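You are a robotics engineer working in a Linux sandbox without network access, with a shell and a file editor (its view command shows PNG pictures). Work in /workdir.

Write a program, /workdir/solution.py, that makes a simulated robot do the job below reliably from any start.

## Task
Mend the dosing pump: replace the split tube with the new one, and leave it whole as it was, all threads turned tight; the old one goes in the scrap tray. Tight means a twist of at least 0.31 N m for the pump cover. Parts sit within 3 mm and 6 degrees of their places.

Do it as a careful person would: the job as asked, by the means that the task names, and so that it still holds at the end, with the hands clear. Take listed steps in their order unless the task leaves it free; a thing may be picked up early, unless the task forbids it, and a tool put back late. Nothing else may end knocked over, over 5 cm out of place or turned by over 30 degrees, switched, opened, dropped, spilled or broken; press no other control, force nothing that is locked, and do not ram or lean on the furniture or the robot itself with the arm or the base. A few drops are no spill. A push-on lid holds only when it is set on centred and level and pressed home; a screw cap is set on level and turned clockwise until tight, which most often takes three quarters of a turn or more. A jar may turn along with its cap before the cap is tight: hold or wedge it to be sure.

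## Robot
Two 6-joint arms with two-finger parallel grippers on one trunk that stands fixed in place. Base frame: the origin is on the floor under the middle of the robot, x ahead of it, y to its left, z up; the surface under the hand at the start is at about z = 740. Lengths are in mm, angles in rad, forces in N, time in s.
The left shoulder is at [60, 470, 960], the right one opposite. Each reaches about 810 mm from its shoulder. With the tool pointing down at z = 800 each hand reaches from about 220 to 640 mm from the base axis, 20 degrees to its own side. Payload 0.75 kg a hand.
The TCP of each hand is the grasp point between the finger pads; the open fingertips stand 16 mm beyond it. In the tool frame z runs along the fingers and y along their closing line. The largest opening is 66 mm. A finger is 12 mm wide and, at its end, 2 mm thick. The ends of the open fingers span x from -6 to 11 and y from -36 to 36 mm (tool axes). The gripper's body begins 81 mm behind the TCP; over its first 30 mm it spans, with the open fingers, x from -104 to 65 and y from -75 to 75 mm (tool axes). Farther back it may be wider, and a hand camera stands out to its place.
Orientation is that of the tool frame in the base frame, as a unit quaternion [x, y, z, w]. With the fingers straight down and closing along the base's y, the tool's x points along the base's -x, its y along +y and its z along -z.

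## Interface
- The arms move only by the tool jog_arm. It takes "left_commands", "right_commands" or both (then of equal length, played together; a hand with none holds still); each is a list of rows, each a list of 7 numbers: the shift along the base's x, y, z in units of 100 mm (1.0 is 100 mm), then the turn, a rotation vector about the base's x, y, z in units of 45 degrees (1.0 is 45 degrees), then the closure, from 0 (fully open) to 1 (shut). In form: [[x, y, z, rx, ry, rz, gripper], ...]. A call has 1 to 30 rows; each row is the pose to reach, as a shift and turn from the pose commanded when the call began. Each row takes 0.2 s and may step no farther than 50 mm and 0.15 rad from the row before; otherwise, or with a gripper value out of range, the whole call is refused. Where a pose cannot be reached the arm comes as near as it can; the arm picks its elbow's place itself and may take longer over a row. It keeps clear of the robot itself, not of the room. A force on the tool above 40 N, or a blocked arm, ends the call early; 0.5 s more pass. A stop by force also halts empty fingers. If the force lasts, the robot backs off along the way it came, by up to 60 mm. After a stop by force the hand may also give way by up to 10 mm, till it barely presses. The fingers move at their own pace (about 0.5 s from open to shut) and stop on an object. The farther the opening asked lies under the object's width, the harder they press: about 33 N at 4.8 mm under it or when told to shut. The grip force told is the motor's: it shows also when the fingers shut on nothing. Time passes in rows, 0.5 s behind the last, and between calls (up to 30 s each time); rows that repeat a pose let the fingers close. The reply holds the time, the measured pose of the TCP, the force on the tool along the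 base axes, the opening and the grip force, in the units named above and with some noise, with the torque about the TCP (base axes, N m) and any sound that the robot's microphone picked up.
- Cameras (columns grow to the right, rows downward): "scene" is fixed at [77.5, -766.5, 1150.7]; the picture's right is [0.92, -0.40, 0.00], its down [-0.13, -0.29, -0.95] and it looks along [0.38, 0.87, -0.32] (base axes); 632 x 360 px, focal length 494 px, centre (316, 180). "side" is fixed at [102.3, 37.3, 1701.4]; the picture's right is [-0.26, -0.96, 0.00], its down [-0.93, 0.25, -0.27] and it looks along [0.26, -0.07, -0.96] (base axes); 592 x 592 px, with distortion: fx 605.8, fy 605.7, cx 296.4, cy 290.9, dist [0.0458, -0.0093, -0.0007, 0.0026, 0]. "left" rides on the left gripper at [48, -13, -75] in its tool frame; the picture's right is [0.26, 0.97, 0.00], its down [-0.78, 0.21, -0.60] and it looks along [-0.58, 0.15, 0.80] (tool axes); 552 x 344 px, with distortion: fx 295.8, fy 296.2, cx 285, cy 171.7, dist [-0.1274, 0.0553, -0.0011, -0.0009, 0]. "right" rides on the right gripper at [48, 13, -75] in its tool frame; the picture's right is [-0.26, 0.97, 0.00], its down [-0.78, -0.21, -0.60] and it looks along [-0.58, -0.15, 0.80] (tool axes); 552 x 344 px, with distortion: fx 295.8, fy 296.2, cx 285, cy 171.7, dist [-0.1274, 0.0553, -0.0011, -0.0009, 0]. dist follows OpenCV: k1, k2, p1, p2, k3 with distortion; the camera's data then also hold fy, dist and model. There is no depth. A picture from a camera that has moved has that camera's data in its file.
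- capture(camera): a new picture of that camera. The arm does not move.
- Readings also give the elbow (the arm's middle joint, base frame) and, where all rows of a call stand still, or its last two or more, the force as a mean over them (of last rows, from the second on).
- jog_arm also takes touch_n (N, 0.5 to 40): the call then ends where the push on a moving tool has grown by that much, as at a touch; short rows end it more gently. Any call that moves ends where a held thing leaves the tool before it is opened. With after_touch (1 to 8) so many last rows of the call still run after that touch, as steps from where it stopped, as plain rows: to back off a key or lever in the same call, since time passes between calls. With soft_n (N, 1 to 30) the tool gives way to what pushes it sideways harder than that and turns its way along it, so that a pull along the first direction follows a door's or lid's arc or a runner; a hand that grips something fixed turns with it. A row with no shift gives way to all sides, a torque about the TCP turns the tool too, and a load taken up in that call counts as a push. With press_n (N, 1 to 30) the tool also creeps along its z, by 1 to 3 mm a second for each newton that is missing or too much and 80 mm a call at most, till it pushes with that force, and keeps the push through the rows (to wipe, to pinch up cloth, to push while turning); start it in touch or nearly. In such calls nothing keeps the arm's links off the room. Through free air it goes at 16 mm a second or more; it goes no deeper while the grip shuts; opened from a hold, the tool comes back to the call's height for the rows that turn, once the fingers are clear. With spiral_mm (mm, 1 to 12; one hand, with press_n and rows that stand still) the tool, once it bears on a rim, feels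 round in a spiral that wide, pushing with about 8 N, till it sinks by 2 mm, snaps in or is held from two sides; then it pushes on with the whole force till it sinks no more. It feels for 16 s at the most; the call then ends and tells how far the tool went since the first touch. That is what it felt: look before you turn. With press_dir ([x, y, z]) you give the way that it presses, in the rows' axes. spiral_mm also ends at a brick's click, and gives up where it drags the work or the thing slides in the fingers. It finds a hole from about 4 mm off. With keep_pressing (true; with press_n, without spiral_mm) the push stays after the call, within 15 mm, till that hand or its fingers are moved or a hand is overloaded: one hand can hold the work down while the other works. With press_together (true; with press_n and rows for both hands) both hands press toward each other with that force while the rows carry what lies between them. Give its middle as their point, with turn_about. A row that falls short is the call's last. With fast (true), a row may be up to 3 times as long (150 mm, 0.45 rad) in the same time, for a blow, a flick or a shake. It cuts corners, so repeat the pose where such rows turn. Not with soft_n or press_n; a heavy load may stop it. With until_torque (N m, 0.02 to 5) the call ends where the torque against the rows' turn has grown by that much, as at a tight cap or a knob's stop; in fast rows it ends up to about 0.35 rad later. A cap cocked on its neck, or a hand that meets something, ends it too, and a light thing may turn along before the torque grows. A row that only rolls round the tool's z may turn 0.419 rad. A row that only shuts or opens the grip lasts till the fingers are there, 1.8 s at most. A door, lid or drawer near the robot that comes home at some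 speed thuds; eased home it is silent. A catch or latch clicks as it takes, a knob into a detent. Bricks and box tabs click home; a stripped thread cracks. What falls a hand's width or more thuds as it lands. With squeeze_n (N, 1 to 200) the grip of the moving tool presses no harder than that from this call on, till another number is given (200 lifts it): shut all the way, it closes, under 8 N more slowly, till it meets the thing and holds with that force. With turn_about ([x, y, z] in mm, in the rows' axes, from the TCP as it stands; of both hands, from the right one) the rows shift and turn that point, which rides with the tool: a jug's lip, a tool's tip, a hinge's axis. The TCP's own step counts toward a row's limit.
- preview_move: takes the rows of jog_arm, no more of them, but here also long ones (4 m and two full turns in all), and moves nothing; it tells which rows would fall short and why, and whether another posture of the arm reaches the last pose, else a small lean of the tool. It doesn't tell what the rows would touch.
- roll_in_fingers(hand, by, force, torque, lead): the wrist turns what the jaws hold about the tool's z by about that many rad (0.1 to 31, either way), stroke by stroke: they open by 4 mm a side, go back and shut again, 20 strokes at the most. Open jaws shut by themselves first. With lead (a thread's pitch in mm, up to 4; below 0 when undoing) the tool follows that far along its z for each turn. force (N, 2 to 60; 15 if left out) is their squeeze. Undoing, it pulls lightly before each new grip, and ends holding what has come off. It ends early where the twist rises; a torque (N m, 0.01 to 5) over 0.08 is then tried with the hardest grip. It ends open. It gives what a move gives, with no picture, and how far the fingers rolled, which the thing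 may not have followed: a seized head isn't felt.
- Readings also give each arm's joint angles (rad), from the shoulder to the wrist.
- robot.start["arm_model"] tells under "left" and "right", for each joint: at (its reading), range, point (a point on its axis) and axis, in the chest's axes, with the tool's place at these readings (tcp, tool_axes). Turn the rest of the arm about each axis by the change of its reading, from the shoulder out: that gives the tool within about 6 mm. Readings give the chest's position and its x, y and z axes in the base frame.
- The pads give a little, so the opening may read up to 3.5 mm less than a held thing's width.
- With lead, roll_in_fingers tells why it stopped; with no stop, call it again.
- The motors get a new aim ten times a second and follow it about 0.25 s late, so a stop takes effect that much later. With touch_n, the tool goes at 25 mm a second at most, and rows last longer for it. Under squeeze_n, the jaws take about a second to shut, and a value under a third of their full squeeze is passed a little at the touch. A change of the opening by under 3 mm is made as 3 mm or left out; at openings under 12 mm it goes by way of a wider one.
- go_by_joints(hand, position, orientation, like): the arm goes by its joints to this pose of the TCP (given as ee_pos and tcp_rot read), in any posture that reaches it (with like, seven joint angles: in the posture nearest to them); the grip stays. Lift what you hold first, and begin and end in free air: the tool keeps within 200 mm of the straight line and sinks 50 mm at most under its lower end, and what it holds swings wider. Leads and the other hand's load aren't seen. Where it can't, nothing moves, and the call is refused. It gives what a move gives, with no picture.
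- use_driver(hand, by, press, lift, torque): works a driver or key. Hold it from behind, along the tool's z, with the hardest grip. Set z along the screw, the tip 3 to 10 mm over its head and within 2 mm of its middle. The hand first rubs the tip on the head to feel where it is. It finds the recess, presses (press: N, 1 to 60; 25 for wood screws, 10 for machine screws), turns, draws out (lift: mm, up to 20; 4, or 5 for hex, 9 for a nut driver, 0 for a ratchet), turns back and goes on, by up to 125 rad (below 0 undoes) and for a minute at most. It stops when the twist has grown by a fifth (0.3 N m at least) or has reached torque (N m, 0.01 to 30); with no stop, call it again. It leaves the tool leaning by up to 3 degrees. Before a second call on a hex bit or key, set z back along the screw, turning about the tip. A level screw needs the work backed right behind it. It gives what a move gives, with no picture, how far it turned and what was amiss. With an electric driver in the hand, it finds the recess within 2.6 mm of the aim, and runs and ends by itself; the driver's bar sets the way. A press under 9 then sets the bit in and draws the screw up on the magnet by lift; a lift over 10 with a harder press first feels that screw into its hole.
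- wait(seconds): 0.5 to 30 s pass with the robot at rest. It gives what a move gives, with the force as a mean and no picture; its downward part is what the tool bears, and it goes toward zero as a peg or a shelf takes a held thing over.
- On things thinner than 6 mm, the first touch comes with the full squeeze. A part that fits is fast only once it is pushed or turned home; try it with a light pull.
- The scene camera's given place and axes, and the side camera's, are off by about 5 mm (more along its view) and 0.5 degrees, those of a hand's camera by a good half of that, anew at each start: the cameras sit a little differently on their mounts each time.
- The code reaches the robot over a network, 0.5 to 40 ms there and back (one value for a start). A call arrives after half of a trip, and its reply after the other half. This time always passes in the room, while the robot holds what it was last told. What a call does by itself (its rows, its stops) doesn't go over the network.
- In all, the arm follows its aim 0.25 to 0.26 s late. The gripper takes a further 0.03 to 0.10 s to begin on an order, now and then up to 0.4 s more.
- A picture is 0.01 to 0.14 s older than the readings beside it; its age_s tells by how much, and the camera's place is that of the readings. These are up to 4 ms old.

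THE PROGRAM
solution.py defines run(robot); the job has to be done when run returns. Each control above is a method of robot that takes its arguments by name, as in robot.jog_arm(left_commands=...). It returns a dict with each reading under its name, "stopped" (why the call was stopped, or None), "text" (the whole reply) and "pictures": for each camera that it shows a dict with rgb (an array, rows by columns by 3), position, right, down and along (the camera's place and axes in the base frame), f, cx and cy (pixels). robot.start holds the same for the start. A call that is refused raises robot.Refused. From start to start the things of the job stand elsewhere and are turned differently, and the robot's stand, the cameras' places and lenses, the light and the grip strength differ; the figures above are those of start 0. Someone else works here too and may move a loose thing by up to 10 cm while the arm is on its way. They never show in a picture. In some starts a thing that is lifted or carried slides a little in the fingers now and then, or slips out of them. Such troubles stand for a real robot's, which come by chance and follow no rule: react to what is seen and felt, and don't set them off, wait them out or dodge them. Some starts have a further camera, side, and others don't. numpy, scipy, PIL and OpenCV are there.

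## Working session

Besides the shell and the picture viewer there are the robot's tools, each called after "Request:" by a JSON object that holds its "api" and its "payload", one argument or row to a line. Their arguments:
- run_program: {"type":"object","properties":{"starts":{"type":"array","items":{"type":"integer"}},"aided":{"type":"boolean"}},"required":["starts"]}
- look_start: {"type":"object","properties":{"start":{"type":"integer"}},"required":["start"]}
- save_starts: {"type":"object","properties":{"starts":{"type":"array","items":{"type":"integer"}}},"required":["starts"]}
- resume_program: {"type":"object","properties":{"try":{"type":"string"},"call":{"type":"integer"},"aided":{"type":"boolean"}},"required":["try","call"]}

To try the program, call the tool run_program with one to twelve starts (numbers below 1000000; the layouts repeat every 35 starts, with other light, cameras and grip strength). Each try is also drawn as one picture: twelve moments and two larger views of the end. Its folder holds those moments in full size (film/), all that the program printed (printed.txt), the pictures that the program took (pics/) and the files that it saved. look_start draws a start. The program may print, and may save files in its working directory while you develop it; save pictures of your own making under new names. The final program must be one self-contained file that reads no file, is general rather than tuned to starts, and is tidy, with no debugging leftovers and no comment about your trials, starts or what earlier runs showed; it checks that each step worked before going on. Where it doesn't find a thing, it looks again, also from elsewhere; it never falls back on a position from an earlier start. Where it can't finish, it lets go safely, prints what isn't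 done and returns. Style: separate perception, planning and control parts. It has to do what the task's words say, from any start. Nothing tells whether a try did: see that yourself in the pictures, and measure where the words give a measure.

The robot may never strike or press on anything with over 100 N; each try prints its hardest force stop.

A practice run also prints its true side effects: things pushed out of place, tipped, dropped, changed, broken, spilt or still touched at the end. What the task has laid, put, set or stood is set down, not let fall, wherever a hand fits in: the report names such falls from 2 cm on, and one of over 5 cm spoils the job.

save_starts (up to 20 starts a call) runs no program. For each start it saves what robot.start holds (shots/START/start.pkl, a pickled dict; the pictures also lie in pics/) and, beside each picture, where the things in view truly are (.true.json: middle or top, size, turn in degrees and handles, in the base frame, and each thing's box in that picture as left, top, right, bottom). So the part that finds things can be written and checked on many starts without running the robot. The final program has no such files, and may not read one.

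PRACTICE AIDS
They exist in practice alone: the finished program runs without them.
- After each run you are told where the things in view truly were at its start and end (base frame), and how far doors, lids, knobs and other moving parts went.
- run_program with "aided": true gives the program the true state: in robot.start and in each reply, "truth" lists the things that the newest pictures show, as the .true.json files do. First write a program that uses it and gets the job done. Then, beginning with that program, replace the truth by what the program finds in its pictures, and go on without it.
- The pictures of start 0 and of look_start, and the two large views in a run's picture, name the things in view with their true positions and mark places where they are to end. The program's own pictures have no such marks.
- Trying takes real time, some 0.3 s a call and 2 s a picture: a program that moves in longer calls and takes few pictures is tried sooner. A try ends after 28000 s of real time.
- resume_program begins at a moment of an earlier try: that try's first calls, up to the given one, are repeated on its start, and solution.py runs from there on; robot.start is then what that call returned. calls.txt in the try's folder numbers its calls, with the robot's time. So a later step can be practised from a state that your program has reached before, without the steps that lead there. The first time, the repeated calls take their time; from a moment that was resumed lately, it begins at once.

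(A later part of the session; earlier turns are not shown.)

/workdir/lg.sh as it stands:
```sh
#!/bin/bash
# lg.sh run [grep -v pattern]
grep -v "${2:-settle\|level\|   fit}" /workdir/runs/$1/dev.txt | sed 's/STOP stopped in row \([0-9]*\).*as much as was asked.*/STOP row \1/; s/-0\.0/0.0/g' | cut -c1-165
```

Request:
{"api": "run_program", "payload": {
  "starts": [27,22,24,25,62,57,59,60],
  "aided": true
}}

```text
start 27: the program ran to its end; ended at 433 s after 293 calls; force stops 0; side effects: none; picture: runs/038_start27/film.png
truly, at the start (base frame, mm): dosing pump middle [437.0, 87.0, 789.0], turned -87.0 degrees; new tube middle [422.0, 261.0, 760.0], turned -104.0 degrees; pump rotor middle [452.0, 88.0, 825.0], turned -87.0 degrees; pump cover middle [452.0, 88.0, 849.0], turned -87.0 degrees; split tube middle [424.0, 86.0, 822.0], turned -87.0 degrees; scrap tray top [395.0, -55.0, 749.0], turned -90.0 degrees; scrap tray middle [395.0, -55.0, 760.0], turned -90.0 degrees; service tray middle [406.0, 93.0, 748.0], turned -90.0 degrees; blue coupling middle [361.0, -341.0, 748.0], turned 0.0 degrees; red coupling middle [447.0, -331.0, 748.0], turned 0.0 degrees; detergent pack middle [565.0, -354.0, 822.0], turned -90.0 degrees; pump leaflet middle [724.0, 132.0, 873.0], turned -79.0 degrees
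truly, at the end (base frame, mm): dosing pump middle [438.0, 85.0, 789.0], turned -86.0 degrees; new tube middle [427.0, 83.0, 822.0], turned -85.0 degrees; pump rotor middle [453.0, 86.0, 825.0], turned -83.0 degrees; pump cover middle [453.0, 86.0, 850.0], turned -88.0 degrees; split tube middle [394.0, -54.0, 764.0], turned -91.0 degrees; scrap tray top [396.0, -56.0, 749.0], turned -90.0 degrees; blue coupling middle [361.0, -341.0, 748.0], turned 0.0 degrees; red coupling middle [318.0, -451.0, 748.0], turned 0.0 degrees; black plug middle [275.0, -483.0, 748.0], turned -180.0 degrees; red coupling middle [447.0, -331.0, 748.0], turned 0.0 degrees; detergent pack middle [565.0, -354.0, 822.0], turned -90.0 degrees; blue coupling middle [404.0, -501.0, 748.0], turned 0.0 degrees; rinse aid pack middle [565.0, -455.0, 822.0], turned -90.0 degrees; blue hose middle [362.0, -575.0, 744.0]; red hose middle [447.0, -565.0, 744.0]; service tray middle [407.0, 92.0, 748.0], turned -90.0 degrees
END 293 calls 433.4 s; cpu 30 new tubeT(1 1 0|t0 y1) rotorT(0 0 0|t0 y3)

start 22: the program ran to its end; ended at 477 s after 341 calls; force stops 0; side effects: none; picture: runs/038_start22/film.png
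truly, at the start (base frame, mm): dosing pump middle [368.0, 13.0, 789.0], turned -81.0 degrees; new tube middle [431.0, 155.0, 760.0], turned -77.0 degrees; pump rotor middle [383.0, 16.0, 825.0], turned -81.0 degrees; pump cover middle [383.0, 16.0, 849.0], turned -81.0 degrees; split tube middle [356.0, 11.0, 822.0], turned -81.0 degrees; scrap tray top [404.0, -166.0, 749.0], turned -86.0 degrees; service tray middle [405.0, -17.0, 748.0], turned -86.0 degrees; scrap tray middle [404.0, -166.0, 760.0], turned -86.0 degrees; pump leaflet middle [709.0, 17.0, 873.0], turned -90.0 degrees; blue coupling middle [361.0, -391.0, 748.0], turned 0.0 degrees
truly, at the end (base frame, mm): dosing pump middle [369.0, 12.0, 789.0], turned -81.0 degrees; new tube middle [359.0, 11.0, 822.0], turned -82.0 degrees; pump rotor middle [384.0, 15.0, 825.0], turned -83.0 degrees; pump cover middle [384.0, 15.0, 850.0], turned -81.0 degrees; split tube middle [408.0, -167.0, 764.0], turned -87.0 degrees; scrap tray top [405.0, -167.0, 749.0], turned -86.0 degrees; blue coupling middle [361.0, -391.0, 748.0], turned 0.0 degrees; red coupling middle [447.0, -381.0, 748.0], turned 0.0 degrees; red coupling middle [318.0, -501.0, 748.0], turned 0.0 degrees; detergent pack middle [564.0, -404.0, 822.0], turned -90.0 degrees; black plug middle [275.0, -533.0, 748.0], turned 180.0 degrees; scrap tray middle [405.0, -167.0, 760.0], turned -86.0 degrees; blue coupling middle [404.0, -551.0, 748.0], turned 0.0 degrees; rinse aid pack middle [564.0, -505.0, 822.0], turned -90.0 degrees; blue hose middle [362.0, -625.0, 744.0]; red hose middle [447.0, -615.0, 744.0]
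END 341 calls 476.7 s; cpu 27 new tubeT(-0 2 0|t0 y-1) rotorT(-1 0 0|t0 y-2)

start 24: the program ran to its end; ended at 452 s after 302 calls; force stops 1, the hardest at 40 N; side effects: none; picture: runs/038_start24/film.png
truly, at the start (base frame, mm): dosing pump middle [394.0, 79.0, 789.0], turned -97.0 degrees; new tube middle [446.0, 244.0, 760.0], turned 63.0 degrees; pump rotor middle [409.0, 77.0, 825.0], turned -97.0 degrees; pump cover middle [409.0, 77.0, 849.0], turned -97.0 degrees; split tube middle [382.0, 80.0, 822.0], turned -97.0 degrees; scrap tray top [410.0, -72.0, 749.0], turned -91.0 degrees; scrap tray middle [410.0, -72.0, 760.0], turned -91.0 degrees; service tray middle [422.0, 76.0, 748.0], turned -91.0 degrees; pump leaflet middle [703.0, 124.0, 873.0], turned -93.0 degrees; blue coupling middle [361.0, -341.0, 748.0], turned 0.0 degrees; red coupling middle [447.0, -331.0, 748.0], turned 0.0 degrees; detergent pack middle [564.0, -355.0, 822.0], turned -90.0 degrees
truly, at the end (base frame, mm): dosing pump middle [396.0, 76.0, 789.0], turned -97.0 degrees; new tube middle [385.0, 78.0, 822.0], turned -97.0 degrees; pump rotor middle [411.0, 75.0, 825.0], turned -96.0 degrees; pump cover middle [411.0, 75.0, 850.0], turned -98.0 degrees; split tube middle [408.0, -75.0, 764.0], turned -91.0 degrees; scrap tray top [411.0, -73.0, 749.0], turned -91.0 degrees; blue coupling middle [361.0, -341.0, 748.0], turned 0.0 degrees; red coupling middle [318.0, -451.0, 748.0], turned 0.0 degrees; black plug middle [275.0, -483.0, 748.0], turned 180.0 degrees; red coupling middle [447.0, -331.0, 748.0], turned 0.0 degrees; blue coupling middle [404.0, -501.0, 748.0], turned 0.0 degrees; detergent pack middle [564.0, -355.0, 822.0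], turned -90.0 degrees; rinse aid pack middle [564.0, -456.0, 822.0], turned -90.0 degrees; blue hose middle [362.0, -575.0, 744.0]; red hose middle [447.0, -565.0, 744.0]; scrap tray middle [411.0, -73.0, 760.0], turned -91.0 degrees
END 302 calls 451.8 s; cpu 28 new tubeT(0 1 0|t0 y-0) rotorT(0 0 0|t0 y1)

start 25: the program ran to its end; ended at 569 s after 372 calls; force stops 0; side effects: none; picture: runs/038_start25/film.png
truly, at the start (base frame, mm): dosing pump middle [392.0, -18.0, 789.0], turned -99.0 degrees; new tube middle [337.0, 109.0, 760.0], turned -88.0 degrees; pump rotor middle [407.0, -20.0, 825.0], turned -99.0 degrees; pump cover middle [407.0, -20.0, 849.0], turned -99.0 degrees; split tube middle [380.0, -16.0, 822.0], turned -99.0 degrees; scrap tray top [407.0, -197.0, 749.0], turned -88.0 degrees; scrap tray middle [407.0, -197.0, 760.0], turned -88.0 degrees; service tray middle [411.0, -48.0, 748.0], turned -88.0 degrees; blue coupling middle [361.0, -391.0, 748.0], turned 0.0 degrees; red coupling middle [447.0, -381.0, 748.0], turned 0.0 degrees; detergent pack middle [565.0, -404.0, 822.0], turned -90.0 degrees
truly, at the end (base frame, mm): dosing pump middle [393.0, -20.0, 789.0], turned -98.0 degrees; new tube middle [383.0, -18.0, 822.0], turned -97.0 degrees; pump rotor middle [408.0, -21.0, 825.0], turned -97.0 degrees; pump cover middle [408.0, -22.0, 850.0], turned -102.0 degrees; split tube middle [404.0, -198.0, 764.0], turned -87.0 degrees; scrap tray top [407.0, -197.0, 749.0], turned -88.0 degrees; blue coupling middle [361.0, -391.0, 748.0], turned 0.0 degrees; red coupling middle [447.0, -381.0, 748.0], turned 0.0 degrees; red coupling middle [318.0, -501.0, 748.0], turned 0.0 degrees; scrap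 tray middle [407.0, -197.0, 760.0], turned -88.0 degrees; detergent pack middle [565.0, -404.0, 822.0], turned -90.0 degrees; black plug middle [275.0, -533.0, 748.0], turned -180.0 degrees; blue coupling middle [404.0, -551.0, 748.0], turned 0.0 degrees; rinse aid pack middle [565.0, -505.0, 822.0], turned -90.0 degrees; blue hose middle [362.0, -625.0, 744.0]; red hose middle [447.0, -615.0, 744.0]
Setback: the rotor is not where it was.
Setback: the cover slipped out of the fingers.
END 372 calls 568.8 s; cpu 23 new tubeT(-0 2 0|t0 y1) rotorT(-0 0 0|t0 y1)

start 62: the program ran to its end; ended at 456 s after 313 calls; force stops 0; side effects: none; picture: runs/038_start62/film.png
truly, at the start (base frame, mm): dosing pump middle [437.0, 87.0, 789.0], turned -87.0 degrees; new tube middle [422.0, 260.0, 760.0], turned -104.0 degrees; pump rotor middle [452.0, 88.0, 825.0], turned -87.0 degrees; pump cover middle [452.0, 88.0, 849.0], turned -87.0 degrees; split tube middle [424.0, 86.0, 822.0], turned -87.0 degrees; scrap tray top [395.0, -55.0, 749.0], turned -90.0 degrees; scrap tray middle [395.0, -55.0, 760.0], turned -90.0 degrees; service tray middle [406.0, 93.0, 748.0], turned -90.0 degrees; blue coupling middle [361.0, -341.0, 748.0], turned 0.0 degrees; red coupling middle [447.0, -331.0, 748.0], turned 0.0 degrees; detergent pack middle [564.0, -355.0, 822.0], turned -90.0 degrees; red coupling middle [318.0, -451.0, 748.0], turned 0.0 degrees
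truly, at the end (base frame, mm): dosing pump middle [438.0, 85.0, 789.0], turned -87.0 degrees; new tube middle [428.0, 85.0, 822.0], turned -87.0 degrees; pump rotor middle [453.0, 86.0, 825.0], turned -86.0 degrees; pump cover middle [453.0, 86.0, 850.0], turned -82.0 degrees; split tube middle [396.0, -56.0, 764.0], turned -91.0 degrees; scrap tray top [396.0, -56.0, 749.0], turned -90.0 degrees; blue coupling middle [361.0, -341.0, 748.0], turned 0.0 degrees; red coupling middle [318.0, -451.0, 748.0], turned 0.0 degrees; red coupling middle [447.0, -331.0, 748.0], turned 0.0 degrees; black plug middle [275.0, -483.0, 748.0], turned 180.0 degrees; detergent pack middle [564.0, -355.0, 822.0], turned -90.0 degrees; blue coupling middle [404.0, -501.0, 748.0], turned 0.0 degrees; rinse aid pack middle [564.0, -456.0, 822.0], turned -90.0 degrees; blue hose middle [362.0, -575.0, 744.0]; red hose middle [447.0, -565.0, 744.0]; service tray middle [407.0, 92.0, 748.0], turned -90.0 degrees
END 313 calls 456.4 s; cpu 29 new tubeT(-1 2 0|t0 y-0) rotorT(-0 0 0|t0 y1)

start 57: the program ran to its end; ended at 481 s after 328 calls; force stops 0; side effects: none; picture: runs/038_start57/film.png
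truly, at the start (base frame, mm): dosing pump middle [368.0, 13.0, 789.0], turned -81.0 degrees; new tube middle [431.0, 155.0, 760.0], turned -77.0 degrees; pump rotor middle [383.0, 16.0, 825.0], turned -81.0 degrees; pump cover middle [383.0, 16.0, 849.0], turned -81.0 degrees; split tube middle [356.0, 11.0, 822.0], turned -81.0 degrees; scrap tray top [404.0, -166.0, 749.0], turned -86.0 degrees; scrap tray middle [404.0, -166.0, 760.0], turned -86.0 degrees; service tray middle [405.0, -17.0, 748.0], turned -86.0 degrees; blue coupling middle [361.0, -391.0, 748.0], turned 0.0 degrees; red coupling middle [447.0, -381.0, 748.0], turned 0.0 degrees; detergent pack middle [564.0, -404.0, 822.0], turned -90.0 degrees; pump leaflet middle [709.0, 17.0, 873.0], turned -90.0 degrees
truly, at the end (base frame, mm): dosing pump middle [370.0, 12.0, 789.0], turned -82.0 degrees; new tube middle [359.0, 10.0, 822.0], turned -81.0 degrees; pump rotor middle [385.0, 14.0, 825.0], turned 99.0 degrees; pump cover middle [385.0, 14.0, 850.0], turned -80.0 degrees; split tube middle [404.0, -172.0, 764.0], turned -88.0 degrees; scrap tray top [405.0, -167.0, 749.0], turned -86.0 degrees; blue coupling middle [361.0, -391.0, 748.0], turned 0.0 degrees; red coupling middle [447.0, -381.0, 748.0], turned 0.0 degrees; red coupling middle [318.0, -501.0, 748.0], turned 0.0 degrees; black plug middle [275.0, -533.0, 748.0], turned 180.0 degrees; detergent pack middle [564.0, -404.0, 822.0], turned -90.0 degrees; scrap tray middle [405.0, -167.0, 760.0], turned -86.0 degrees; blue coupling middle [404.0, -551.0, 748.0], turned 0.0 degrees; rinse aid pack middle [564.0, -505.0, 822.0], turned -90.0 degrees; blue hose middle [362.0, -625.0, 744.0]; red hose middle [447.0, -615.0, 744.0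]
Setback: the rotor slipped out of the fingers.
END 328 calls 481.0 s; cpu 29 new tubeT(-0 1 0|t0 y1) rotorT(-0 -1 0|t0 y-179)

start 59: the program ran to its end; ended at 507 s after 325 calls; force stops 0; side effects: none; picture: runs/038_start59/film.png
truly, at the start (base frame, mm): dosing pump middle [394.0, 79.0, 789.0], turned -97.0 degrees; new tube middle [446.0, 244.0, 760.0], turned 63.0 degrees; pump rotor middle [409.0, 77.0, 825.0], turned -97.0 degrees; pump cover middle [409.0, 77.0, 849.0], turned -97.0 degrees; split tube middle [382.0, 80.0, 822.0], turned -97.0 degrees; scrap tray top [410.0, -72.0, 749.0], turned -91.0 degrees; scrap tray middle [410.0, -72.0, 760.0], turned -91.0 degrees; service tray middle [422.0, 76.0, 748.0], turned -91.0 degrees; blue coupling middle [361.0, -341.0, 748.0], turned 0.0 degrees; red coupling middle [447.0, -331.0, 748.0], turned 0.0 degrees; detergent pack middle [564.0, -355.0, 822.0], turned -90.0 degrees
truly, at the end (base frame, mm): dosing pump middle [398.0, 81.0, 789.0], turned -94.0 degrees; new tube middle [388.0, 82.0, 822.0], turned -94.0 degrees; pump rotor middle [413.0, 80.0, 825.0], turned -91.0 degrees; pump cover middle [413.0, 80.0, 850.0], turned -95.0 degrees; split tube middle [411.0, -73.0, 764.0], turned -92.0 degrees; scrap tray top [411.0, -73.0, 749.0], turned -91.0 degrees; blue coupling middle [361.0, -341.0, 748.0], turned 0.0 degrees; red coupling middle [318.0, -451.0, 748.0], turned 0.0 degrees; black plug middle [275.0, -483.0, 748.0], turned 180.0 degrees; red coupling middle [447.0, -331.0, 748.0], turned 0.0 degrees; blue coupling middle [404.0, -501.0, 748.0], turned 0.0 degrees; detergent pack middle [564.0, -355.0, 822.0], turned -90.0 degrees; rinse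 aid pack middle [564.0, -456.0, 822.0], turned -90.0 degrees; blue hose middle [362.0, -575.0, 744.0]; red hose middle [447.0, -565.0, 744.0]; scrap tray middle [411.0, -73.0, 760.0], turned -91.0 degrees
END 325 calls 506.6 s; cpu 37 new tubeT(-1 2 0|t0 y1) rotorT(-0 0 0|t0 y3)

start 60: the program ran to its end; ended at 473 s after 309 calls; force stops 0; side effects: none; picture: runs/038_start60/film.png
truly, at the start (base frame, mm): dosing pump middle [392.0, -18.0, 789.0], turned -99.0 degrees; new tube middle [337.0, 109.0, 760.0], turned -88.0 degrees; pump rotor middle [407.0, -21.0, 825.0], turned -99.0 degrees; pump cover middle [407.0, -21.0, 849.0], turned -99.0 degrees; split tube middle [380.0, -16.0, 822.0], turned -99.0 degrees; scrap tray top [406.0, -197.0, 749.0], turned -88.0 degrees; scrap tray middle [406.0, -197.0, 760.0], turned -88.0 degrees; service tray middle [411.0, -49.0, 748.0], turned -88.0 degrees; blue coupling middle [361.0, -391.0, 748.0], turned 0.0 degrees; red coupling middle [447.0, -381.0, 748.0], turned 0.0 degrees; detergent pack middle [564.0, -404.0, 822.0], turned -90.0 degrees; pump leaflet middle [720.0, -34.0, 873.0], turned -89.0 degrees; red coupling middle [318.0, -501.0, 748.0], turned 0.0 degrees; rinse aid pack middle [564.0, -505.0, 822.0], turned -90.0 degrees
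truly, at the end (base frame, mm): dosing pump middle [394.0, -20.0, 789.0], turned -100.0 degrees; new tube middle [384.0, -18.0, 822.0], turned -100.0 degrees; pump rotor middle [408.0, -23.0, 825.0], turned -99.0 degrees; pump cover middle [409.0, -23.0, 850.0], turned -104.0 degrees; split tube middle [407.0, -197.0, 764.0], turned -88.0 degrees; scrap tray top [407.0, -197.0, 749.0], turned -88.0 degrees; blue coupling middle [361.0, -391.0, 748.0], turned 0.0 degrees; red coupling middle [447.0, -381.0, 748.0], turned 0.0 degrees; red coupling middle [318.0, -501.0, 748.0], turned 0.0 degrees; scrap tray middle [407.0, -197.0, 760.0], turned -88.0 degrees; detergent pack middle [564.0, -404.0, 822.0], turned -90.0 degrees; black plug middle [275.0, -533.0, 748.0], turned 180.0 degrees; blue coupling middle [404.0, -551.0, 748.0], turned 0.0 degrees; rinse aid pack middle [564.0, -505.0, 822.0], turned -90.0 degrees; blue hose middle [362.0, -625.0, 744.0]; red hose middle [447.0, -615.0, 744.0]
END 309 calls 473.1 s; cpu 24 new tubeT(-0 2 0|t0 y0) rotorT(0 0 0|t0 y1)
```

```bash
cd /workdir && ./lg.sh 038_start25 "settle\|level" | grep -B14 -A16 "Setback" | cut -c1-150; echo ======; grep -B3 -A3 "STOP.*40\|STOP.*N" runs/038_start24/dev.txt | cut -c1-260 | head -40
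```

```text
[163] rel new tube (1.9 -0.6 51.4|0.7 -0.9 0.1) T(2 0 50|t1 y-0) 0.89 0.95 F 1 -1 3
[166] rel new tube (-0.1 -0.6 33.2|-0.1 0.0 -0.2) T(-0 -0 33|t0 y-0) 0.89 0.95 F -6 10 0
[171] rel new tube (0.1 0.8 15.3|0.2 -6.8 2.0) T(-1 1 15|t7 y2) 0.85 0.77 F -7 11 0
[176] press l (338.6 -2.6 833.7|-4.6 0.7 86.1) s541 F -8 14 10 M 0.02 0.18 0.08 tw0.07 w 14.1
[177] rel new tube (-0.4 -1.7 0.4|-0.1 0.5 0.1) T(-1 -1 0|t0 y1) 0.86 0.94 F -8 14 10
[180] rel new tube (-1.0 -1.7 0.2|0.0 0.7 0.0) T(-1 -1 0|t0 y1) 0.86 0.92 F -8 11 1
[182] rel new tube (-0.6 -1.3 0.3|0.0 0.8 0.0) T(-1 -1 0|t0 y-0) 0.87 0.93 F -9 12 6
[188] rel new tube (-0.2 -0.1 0.5|0.0 -0.1 0.1) T(-0 -0 0|t0 y0) 0.89 0.98 0.94 F -8 14 -2
Done: fit the new tube.
   plan rotor right (0.0 0.0 37.0|-3.1 9.5 18.0)  [334, 563]
   fit193 pump 0.92/706 c0.50 (402.8 -22.7 806.9|-0.1 0.0 -95.8) T(407.9 -21.1 807|t0 y-98)
   plan rotor right (0.0 0.0 37.0|-3.1 9.5 18.0)  [334, 548]
   fit198 rotor 0.95/132 c0.91 0.95/132 c0.91 (390.8 -321.7 739.3|0.0 0.0 161.0) T(396 -319 740|t0 y159)
   fit202 rotor 0.00/157 c0.01 0.00/159 c0.01 0.00/157 c0.01 NOT SEEN T(463 -319 740|t0 y156)
Setback: the rotor is not where it was.
   plan rotor right (0.0 0.0 37.0|-3.1 9.5 18.0)  [331, 548]
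   fit209 pump 0.90/635 c0.44 (402.7 -22.3 807.0|0.0 0.1 -96.0) T(407.9 -21.1 807|t0 y-98)
   plan rotor right (0.0 0.0 37.0|-3.1 9.5 18.0)  [331, 548]
   anywhere214 rotor T(463 -319 740|t0 y156)
   fit214 rotor 0.02/134 c0.04 0.01/134 c0.04 NOT SEEN T(463 -319 740|t0 y156)
   anywhere217 rotor 0.94/81 c0.84 (457.8 -320.1 741.0|0.2 0.0 -21.3) 0.94/81 c0.84 (457.8 -320.2 741.0|0.0 0.0 -21.4) T(463 -319 740|t0 y156)
   fit217 rotor 0.02/90 c0.21 0.03/89 c0.21 0.94/80 c0.84 (457.8 -320.2 741.1|0.0 0.0 156.7) T(463 -319 740|t0 y156)
   fit220 rotor 0.95/131 c0.90 0.95/132 c0.90 (458.8 -321.0 739.4|0.0 0.0 157.2) T(463 -319 740|t0 y156)
   plan rotor right (0.0 0.0 37.0|-4.6 14.3 18.0)  [379, 537]
   fit224 rotor 0.93/138 c0.87 0.93/138 c0.87 (458.7 -321.7 739.9|0.0 0.0 157.4) T(463 -319 740|t0 y156)
   fit227 rotor 0.91/155 c0.84 (459.2 -321.4 739.9|0.0 0.0 157.3) T(463 -319 740|t0 y156)
[230] close_on r (460.0 -321.4 776.8|-1.3 -14.8 175.1) s381 F -2 1 0 M 0.05 0.08 0.01 tw0.02 w 20.5
[235] rel rotor (-5.4 -3.9 45.3|-1.9 4.5 3.3) T(-4 -3 45|t4 y3) 0.91 0.80 F 1 2 3
[238] rel rotor (-1.9 -1.3 34.8|-0.1 -0.5 0.0) T(-2 -1 35|t1 y0) 0.84 0.70 F -9 -11 -1
[243] rel rotor (1.2 -1.0 21.6|-0.4 -0.1 0.4) T(2 -1 22|t1 y0) 0.88 0.72 F -2 -2 -5
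[248] rel rotor (0.1 -1.1 23.0|0.1 -0.7 0.3) T(1 -1 23|t0 y-1) 0.86 0.72 F -10 -10 0
--
[255] rel rotor (-0.4 -0.3 0.4|-0.2 1.5 -2.6) T(1 0 0|t1 y0) 0.87 0.76 F 2 2 8
[255] press r (403.1 -23.6 845.7|11.0 1.2 -81.5) s542 F 2 2 8 M -0.29 0.23 0.06 tw-0.11 w 20.2
[258] press r (404.0 -22.2 844.2|11.5 1.0 -81.2) s541 F -7 -11 22 M -0.28 0.41 0.12 tw0.03 w 20.2
[262] rel rotor (-0.1 -0.2 0.5|0.3 0.2 0.4) T(-0 0 0|t0 y-1) 0.90 0.58 F -4 -5 4
[267] rel rotor (0.1 -0.4 0.8|-0.1 -0.1 0.0) T(1 0 0|t0 y1) 0.77 0.91 0.92 F 2 0 -4
   fit268 new tube 0.73/168 c0.25 (406.1 -22.0 807.4|0.0 -0.1 -95.3) T(409.9 -21.3 807|t0 y-97)
Done: fit the rotor.
   plan cover right (0.0 0.0 63.0|0.0 10.0 0.0)  [304, 545]
   fit271 pump 0.91/584 c0.50 (404.0 -22.2 806.2|-0.3 0.2 -96.0) T(407.9 -21.1 807|t0 y-98)
   plan cover right (0.0 0.0 63.0|0.0 10.0 0.0)  [304, 547]
   fit274 cover 1.00/89 c0.95 0.90/92 c0.87 (291.4 -338.3 723.1|0.0 0.0 -1.3) T(297 -340 720.5|t0 y-3)
   fit278 cover 0.99/128 c0.93 (292.1 -339.1 723.1|0.0 0.1 -1.4) T(297 -340 720.5|t0 y-3)
[281] close_on r (291.4 -340.1 787.4|0.2 10.0 -1.6) s296 F 2 1 0 M 0.06 -0.11 0.03 tw0.02 w 11.2
[282] STOP stopped in row 7 (right hand): the held thing left the tool; the commanded pose is now the measured one
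Setback: the cover slipped out of the fingers.
   plan cover right (0.0 0.0 63.0|0.0 10.0 0.0)  [297, 547]
   fit287 pump 0.90/604 c0.50 (405.0 -20.7 806.7|0.2 0.0 -96.1) T(407.9 -21.1 807|t0 y-98)
   plan cover right (0.0 0.0 63.0|0.0 10.0 0.0)  [297, 546]
   anywhere290 cover 1.00/104 c0.93 (255.5 -348.8 721.9|0.0 0.0 38.9) 1.00/104 c0.93 (258.8 -346.3 721.6|2.3 -3.0 39.7) T(261 -349 720.5|t0 y37)
   fit290 cover 0.09/85 c0.16 0.11/91 c0.18 1.00/104 c0.93 (255.5 -348.8 721.9|0.0 0.0 38.9) T(261 -349 720.5|t0 y37)
   fit294 cover 1.00/90 c0.74 0.87/94 c0.69 (253.1 -349.8 725.3|0.0 0.0 38.7) T(261 -349 720.5|t0 y37)
   plan cover right (0.0 0.0 63.0|0.0 20.0 0.0)  [295, 517]
   fit298 cover 1.00/89 c0.83 0.98/85 c0.84 (254.4 -348.4 723.2|0.0 0.0 38.8) T(261 -349 720.5|t0 y37)
   fit302 cover 1.00/131 c0.92 (255.4 -349.2 723.2|0.0 0.0 38.9) T(261 -349 720.5|t0 y37)
[305] close_on r (255.6 -348.7 784.2|-12.6 15.6 39.0) s298 F -5 -2 2 M 0.12 0.07 0.11 tw0.12 w 11.2
[310] rel cover (-9.1 -1.3 43.4|-0.4 10.4 -0.9) T(-0 0 40|t6 y0) 0.86 1.00 0.60 F 1 1 3
[313] rel cover (0.0 -1.1 35.2|-0.3 -0.4 0.0) T(2 -1 32|t4 y1) 0.97 0.96 0.63 F -1 -1 -4
[318] rel cover (-1.5 -0.5 7.7|-0.1 0.1 -8.6) T(-0 0 6|t3 y-8) 0.97 0.97 0.66 F -4 -4 -3
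[323] rel cover (0.2 0.5 8.6|0.1 0.1 -8.5) T(1 1 10|t2 y-8) 0.92 0.95 0.56 F 8 11 -2
[324] press r (405.2 -19.4 879.8|9.5 -2.7 -104.3) s548 F 1 2 7 M -0.35 0.18 0.07 tw0.06 w 11.2
[325] rel cover (0.0 -0.3 4.4|-0.1 0.1 -8.7) T(1 0 4|t0 y-8) 0.97 1.00 0.59 F 1 2 7
======
[211] rel rotor (-0.3 0.0 22.7|-0.1 0.0 -0.0) T(1 0 21|t1 y-1) 0.85 0.58 F -6 6 0
[214] rel rotor (0.9 0.4 5.9|0.0 1.0 -0.5) T(1 0 5|t0 y-1) 0.81 0.43 F -2 1 19
[214] press l (414.6 77.6 847.6|-0.8 0.2 -117.0) s534 F -2 1 19 M 0.66 0.37 0.16 tw0.17 w 20.1
[215] STOP stopped in row 6 (left hand): the force on the tool passed its limit at 40 N (the readings are from after the stop); the commanded pose is now the measured one
[218] press l (415.6 77.8 844.5|-1.1 1.8 -116.1) s537 F -5 6 24 M 0.37 0.51 -0.02 tw0.00 w 20.1
[222] rel rotor (0.5 -0.3 1.8|-1.4 1.6 1.1) T(0 0 0|t2 y1) 0.73 0.47 F -2 3 2
   anywhere227 pump 0.65/469 c0.61 (413.6 76.4 806.0|-0.0 0.1 -98.5) T(410.9 75.2 807|t0 y-97)
```

```bash
cd /workdir && ./lg.sh 038_start57 "settle\|level" | grep -B8 -A16 "Setback" | cut -c1-150; for s in 27 22 24 25 62 57 59 60; do echo == $s; grep "scrap tray" runs/038_start$s/dev.txt | grep "   fit" | cut -c1-130 | sed 's/scrap tray//'; done
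```

```text
   fit89 rotor 0.88/128 c0.80 (382.0 17.0 809.2|-0.1 0.0 -84.6) T(384 15 807|t0 y-81)
[94] close_on l (382.0 17.0 847.8|-4.9 1.1 77.4) s551 F 2 -1 0 M 0.0 0.14 -0.13 tw-0.12 w 20.4
   fit101 rotor 0.89/117 c0.82 (381.3 16.2 828.8|-1.9 -6.7 -87.2) T(381 15 827|t7 y-84)
      hung 0.23/294 c0.26 (1.4 -1.5 21.2|7.7 -3.2 -2.5)
      hung 0.71/235 c0.51 (-1.3 0.7 2.6|-1.1 6.5 -2.9)
   hangs False rotor (1.2 -1.1 21.9|6.5 -2.6 -3.1) T(-0 -3 20|t7 y-3) tube T(1 2 4|t6 y-4)
   spot [417. 264.] room 58
[104] STOP stopped in row 12 (left hand): the held thing left the tool; the commanded pose is now the measured one
Setback: the rotor slipped out of the fingers.
   spot [417. 273.] room 61
   plan rotor left (0.0 0.0 37.0|-1.5 -4.8 162.0)  [532]
   anywhere113 rotor 0.84/43 c0.72 (326.7 122.4 743.1|-0.4 0.7 -138.1) 0.83/42 c0.74 (326.9 121.0 744.8|0.0 0.0 42.0) T(323 116 745|t0 y46)
   fit113 rotor 0.49/101 c0.15 0.50/101 c0.16 0.77/43 c0.72 (326.7 122.4 743.1|-0.4 0.7 -138.1) T(323 116 745|t0 y46)
   fit116 rotor 0.94/132 c0.87 0.93/132 c0.87 (320.5 117.3 743.5|0.0 0.0 -137.1) T(323 116 745|t0 y46)
   plan rotor left (0.0 0.0 37.0|-1.5 -4.8 162.0)  [442]
   fit120 rotor 0.94/125 c0.87 0.94/125 c0.87 (320.9 116.8 743.4|0.0 0.0 -137.2) T(323 116 745|t0 y46)
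   fit124 rotor 0.92/143 c0.86 (320.5 117.6 744.2|-0.1 0.1 -137.1) T(323 116 745|t0 y46)
[128] close_on l (319.9 117.1 780.8|-2.3 4.6 25.2) s442 F 0 2 0 M 0.05 0.06 0.02 tw0.03 w 20.4
   spot [414. 267.] room 57
   fit133 rotor 0.88/138 c0.79 (413.9 268.7 786.9|0.4 0.4 14.7) T(416 266 789|t1 y-161)
[136] STOP stopped in row 6 (left hand): the force on the tool changed 
[136] lower l (412.5 269.2 776.7|0.6 -5.4 -177.0) s390 F -2 1 1 M -0.1 -0.28 0.01 tw0.00 w 20.4
Done: take the rotor out.
   plan split tube right (0.0 -71.8 26.0|0.0 0.0 0.0)  [546, 436]
   anywhere143 scrap tray 0.89/231 c0.88 (413.6 -173.5 743.1|-0.8 1.8 -89.5) 0.89/231 c0.89 (413.6 -173.5 743.1|-0.9 1.7 90.5) T(404 -166 745|t0 y-86)
== 27
   fit15  0.66/70 c0.99 0.64/74 c0.99 (373.1 -7.7 744.4|-0.5 0.0 -0.3) T(395 -55 745|t0 y-90)
   fit17  0.87/260 c0.93 0.86/258 c0.93 (401.5 -57.5 737.3|-0.1 1.2 89.4) T(395 -55 745|t0 y-90)
   fit19  0.88/234 c0.88 0.88/233 c0.88 (397.4 -55.2 742.9|-0.5 2.1 89.7) T(395 -55 745|t0 y-90)
   fit121  0.91/238 c0.90 0.90/239 c0.89 (398.0 -57.4 739.0|0.1 1.9 90.4) T(395 -55 745|t0 y-90)
   fit133  0.87/134 c0.81 (395.7 -54.4 744.6|-0.6 0.6 89.9) T(395 -55 745|t0 y-90)
   fit143  0.91/173 c0.85 (395.2 -54.9 744.6|-0.3 0.3 90.2) T(395 -55 745|t0 y-90)
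== 22
   fit10  0.92/151 c0.83 0.92/151 c0.83 (409.3 -175.6 741.5|-0.1 -0.4 90.9) T(404 -166 745|t0 y-86)
   fit12  0.89/227 c0.87 0.88/226 c0.88 (412.4 -175.5 743.3|-0.8 2.2 90.8) T(404 -166 745|t0 y-86)
   fit116  0.90/232 c0.86 0.89/230 c0.86 (411.8 -175.6 743.9|-0.9 2.1 90.8) T(404 -166 745|t0 y-86)
   fit131  0.93/147 c0.93 (410.2 -170.2 744.4|-0.1 -0.1 91.1) T(404 -166 745|t0 y-86)
   fit141  0.88/164 c0.75 (410.3 -169.6 744.7|-0.1 -0.0 91.1) T(404 -166 745|t0 y-86)
== 24
   fit17  0.70/115 c0.98 0.70/114 c0.98 0.64/160 c0.93 (426.4 -82.9 730.1|0.1 0.1 87.8) T(410 -72 745|t0 y-91)
   fit19  0.90/237 c0.90 0.90/236 c0.91 (420.4 -73.5 741.0|0.6 0.7 88.0) T(410 -72 745|t0 y-91)
   fit105  0.89/246 c0.85 0.89/246 c0.85 (398.5 -60.6 745.2|-0.2 1.0 88.3) T(410 -72 745|t0 y-91)
   fit107  0.88/240 c0.86 0.88/237 c0.88 (398.5 -62.0 745.5|-0.6 1.7 88.2) T(410 -72 745|t0 y-91)
   fit121  0.91/137 c0.71 (396.5 -56.7 747.7|0.3 0.8 88.5) T(410 -72 745|t0 y-91)
   fit131  0.89/188 c0.74 (396.8 -56.4 748.1|0.4 0.1 88.5) T(410 -72 745|t0 y-91)
== 25
   fit10  0.82/239 c0.94 0.83/239 c0.94 0.82/239 c0.94 (417.0 -193.2 738.5|-0.4 1.2 93.8) T(407 -197 745|t0 y-88)
   fit12  0.89/239 c0.87 0.89/237 c0.88 (409.3 -193.3 743.3|-1.1 1.2 94.1) T(407 -197 745|t0 y-88)
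   fit109  0.91/234 c0.90 0.89/237 c0.89 (400.7 -196.6 741.2|-1.4 2.2 94.0) T(406 -197 745|t0 y-88)
   fit130  0.85/143 c0.82 (399.9 -197.9 745.3|-0.5 2.0 94.1) T(406 -197 745|t0 y-88)
   fit141  0.91/216 c0.89 (399.1 -198.1 743.7|-0.5 0.6 94.1) T(407 -197 745|t0 y-88)
== 62
   fit10  NOT SEEN T(395 -55 745|t0 y-90)
   fit13  NOT SEEN T(395 -55 745|t0 y-90)
   fit16  NOT SEEN T(395 -55 745|t0 y-90)
   fit19  NOT SEEN T(395 -55 745|t0 y-90)
   fit22  0.70/191 c0.90 0.70/189 c0.92 0.72/190 c0.92 (400.4 -54.7 740.6|0.3 2.2 90.0) T(395 -55 745|t0 y-90)
   fit24  0.89/234 c0.89 0.88/233 c0.89 (397.0 -55.8 742.5|-0.6 1.9 89.6) T(395 -55 745|t0 y-90)
   fit133  0.92/226 c0.91 0.92/228 c0.90 (397.6 -55.7 738.5|0.1 2.3 90.4) T(396 -55 745|t0 y-90)
   fit147  0.87/131 c0.81 (395.3 -54.1 744.3|-0.6 0.8 90.1) T(396 -55 745|t0 y-90)
   fit157  0.90/168 c0.81 (395.1 -54.8 743.9|-0.5 0.3 90.2) T(396 -55 745|t0 y-90)
== 57
   fit10  0.90/156 c0.81 0.91/156 c0.82 (410.6 -173.5 740.9|0.0 -0.5 90.7) T(404 -166 745|t0 y-86)
   fit12  0.91/223 c0.89 0.91/224 c0.90 (413.8 -174.1 742.9|-0.8 1.9 90.6) T(404 -166 745|t0 y-86)
   fit143  0.89/231 c0.89 0.89/231 c0.88 (413.6 -173.5 743.1|-0.9 1.7 90.5) T(404 -166 745|t0 y-86)
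   fit158  0.93/150 c0.91 (411.1 -168.0 743.6|0.2 -0.2 90.9) T(404 -166 745|t0 y-86)
   fit168  0.90/172 c0.87 (412.6 -167.6 745.0|0.6 -0.8 90.8) T(404 -166 745|t0 y-86)
== 59
   fit17  0.66/153 c0.91 0.66/155 c0.90 0.64/149 c0.91 (418.8 -76.5 740.8|0.2 2.7 87.5) T(410 -72 745|t0 y-91)
   fit19  0.89/233 c0.92 0.90/231 c0.92 (418.6 -72.1 742.8|0.6 1.1 87.8) T(410 -72 745|t0 y-91)
   fit104  0.89/240 c0.86 0.89/239 c0.86 (394.2 -61.5 745.5|-0.3 2.1 88.2) T(410 -72 745|t0 y-91)
   fit106  0.89/230 c0.87 0.90/229 c0.88 (394.8 -63.7 745.1|-0.8 2.7 88.1) T(410 -72 745|t0 y-91)
   fit139  0.92/155 c0.86 (392.5 -55.5 747.5|0.3 1.8 88.8) T(410 -72 745|t0 y-91)
   fit149  0.92/271 c0.83 (392.3 -55.9 747.5|0.1 1.7 88.7) T(410 -72 745|t0 y-91)
== 60
   fit10  0.82/236 c0.93 0.81/237 c0.93 (419.3 -197.0 733.5|-0.4 0.5 93.8) T(406 -197 745|t0 y-88)
   fit12  0.89/235 c0.84 0.90/235 c0.84 (408.2 -195.8 743.1|-1.5 1.5 94.0) T(406 -197 745|t0 y-88)
   fit103  0.90/231 c0.84 0.92/230 c0.85 (401.0 -195.5 739.5|-1.6 2.5 93.9) T(406 -197 745|t0 y-88)
   fit119  0.88/144 c0.87 (398.6 -195.6 743.1|0.2 0.7 93.9) T(406 -197 745|t0 y-88)
   fit130  0.89/167 c0.86 (398.8 -195.5 742.8|0.2 0.4 93.9) T(406 -197 745|t0 y-88)
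```

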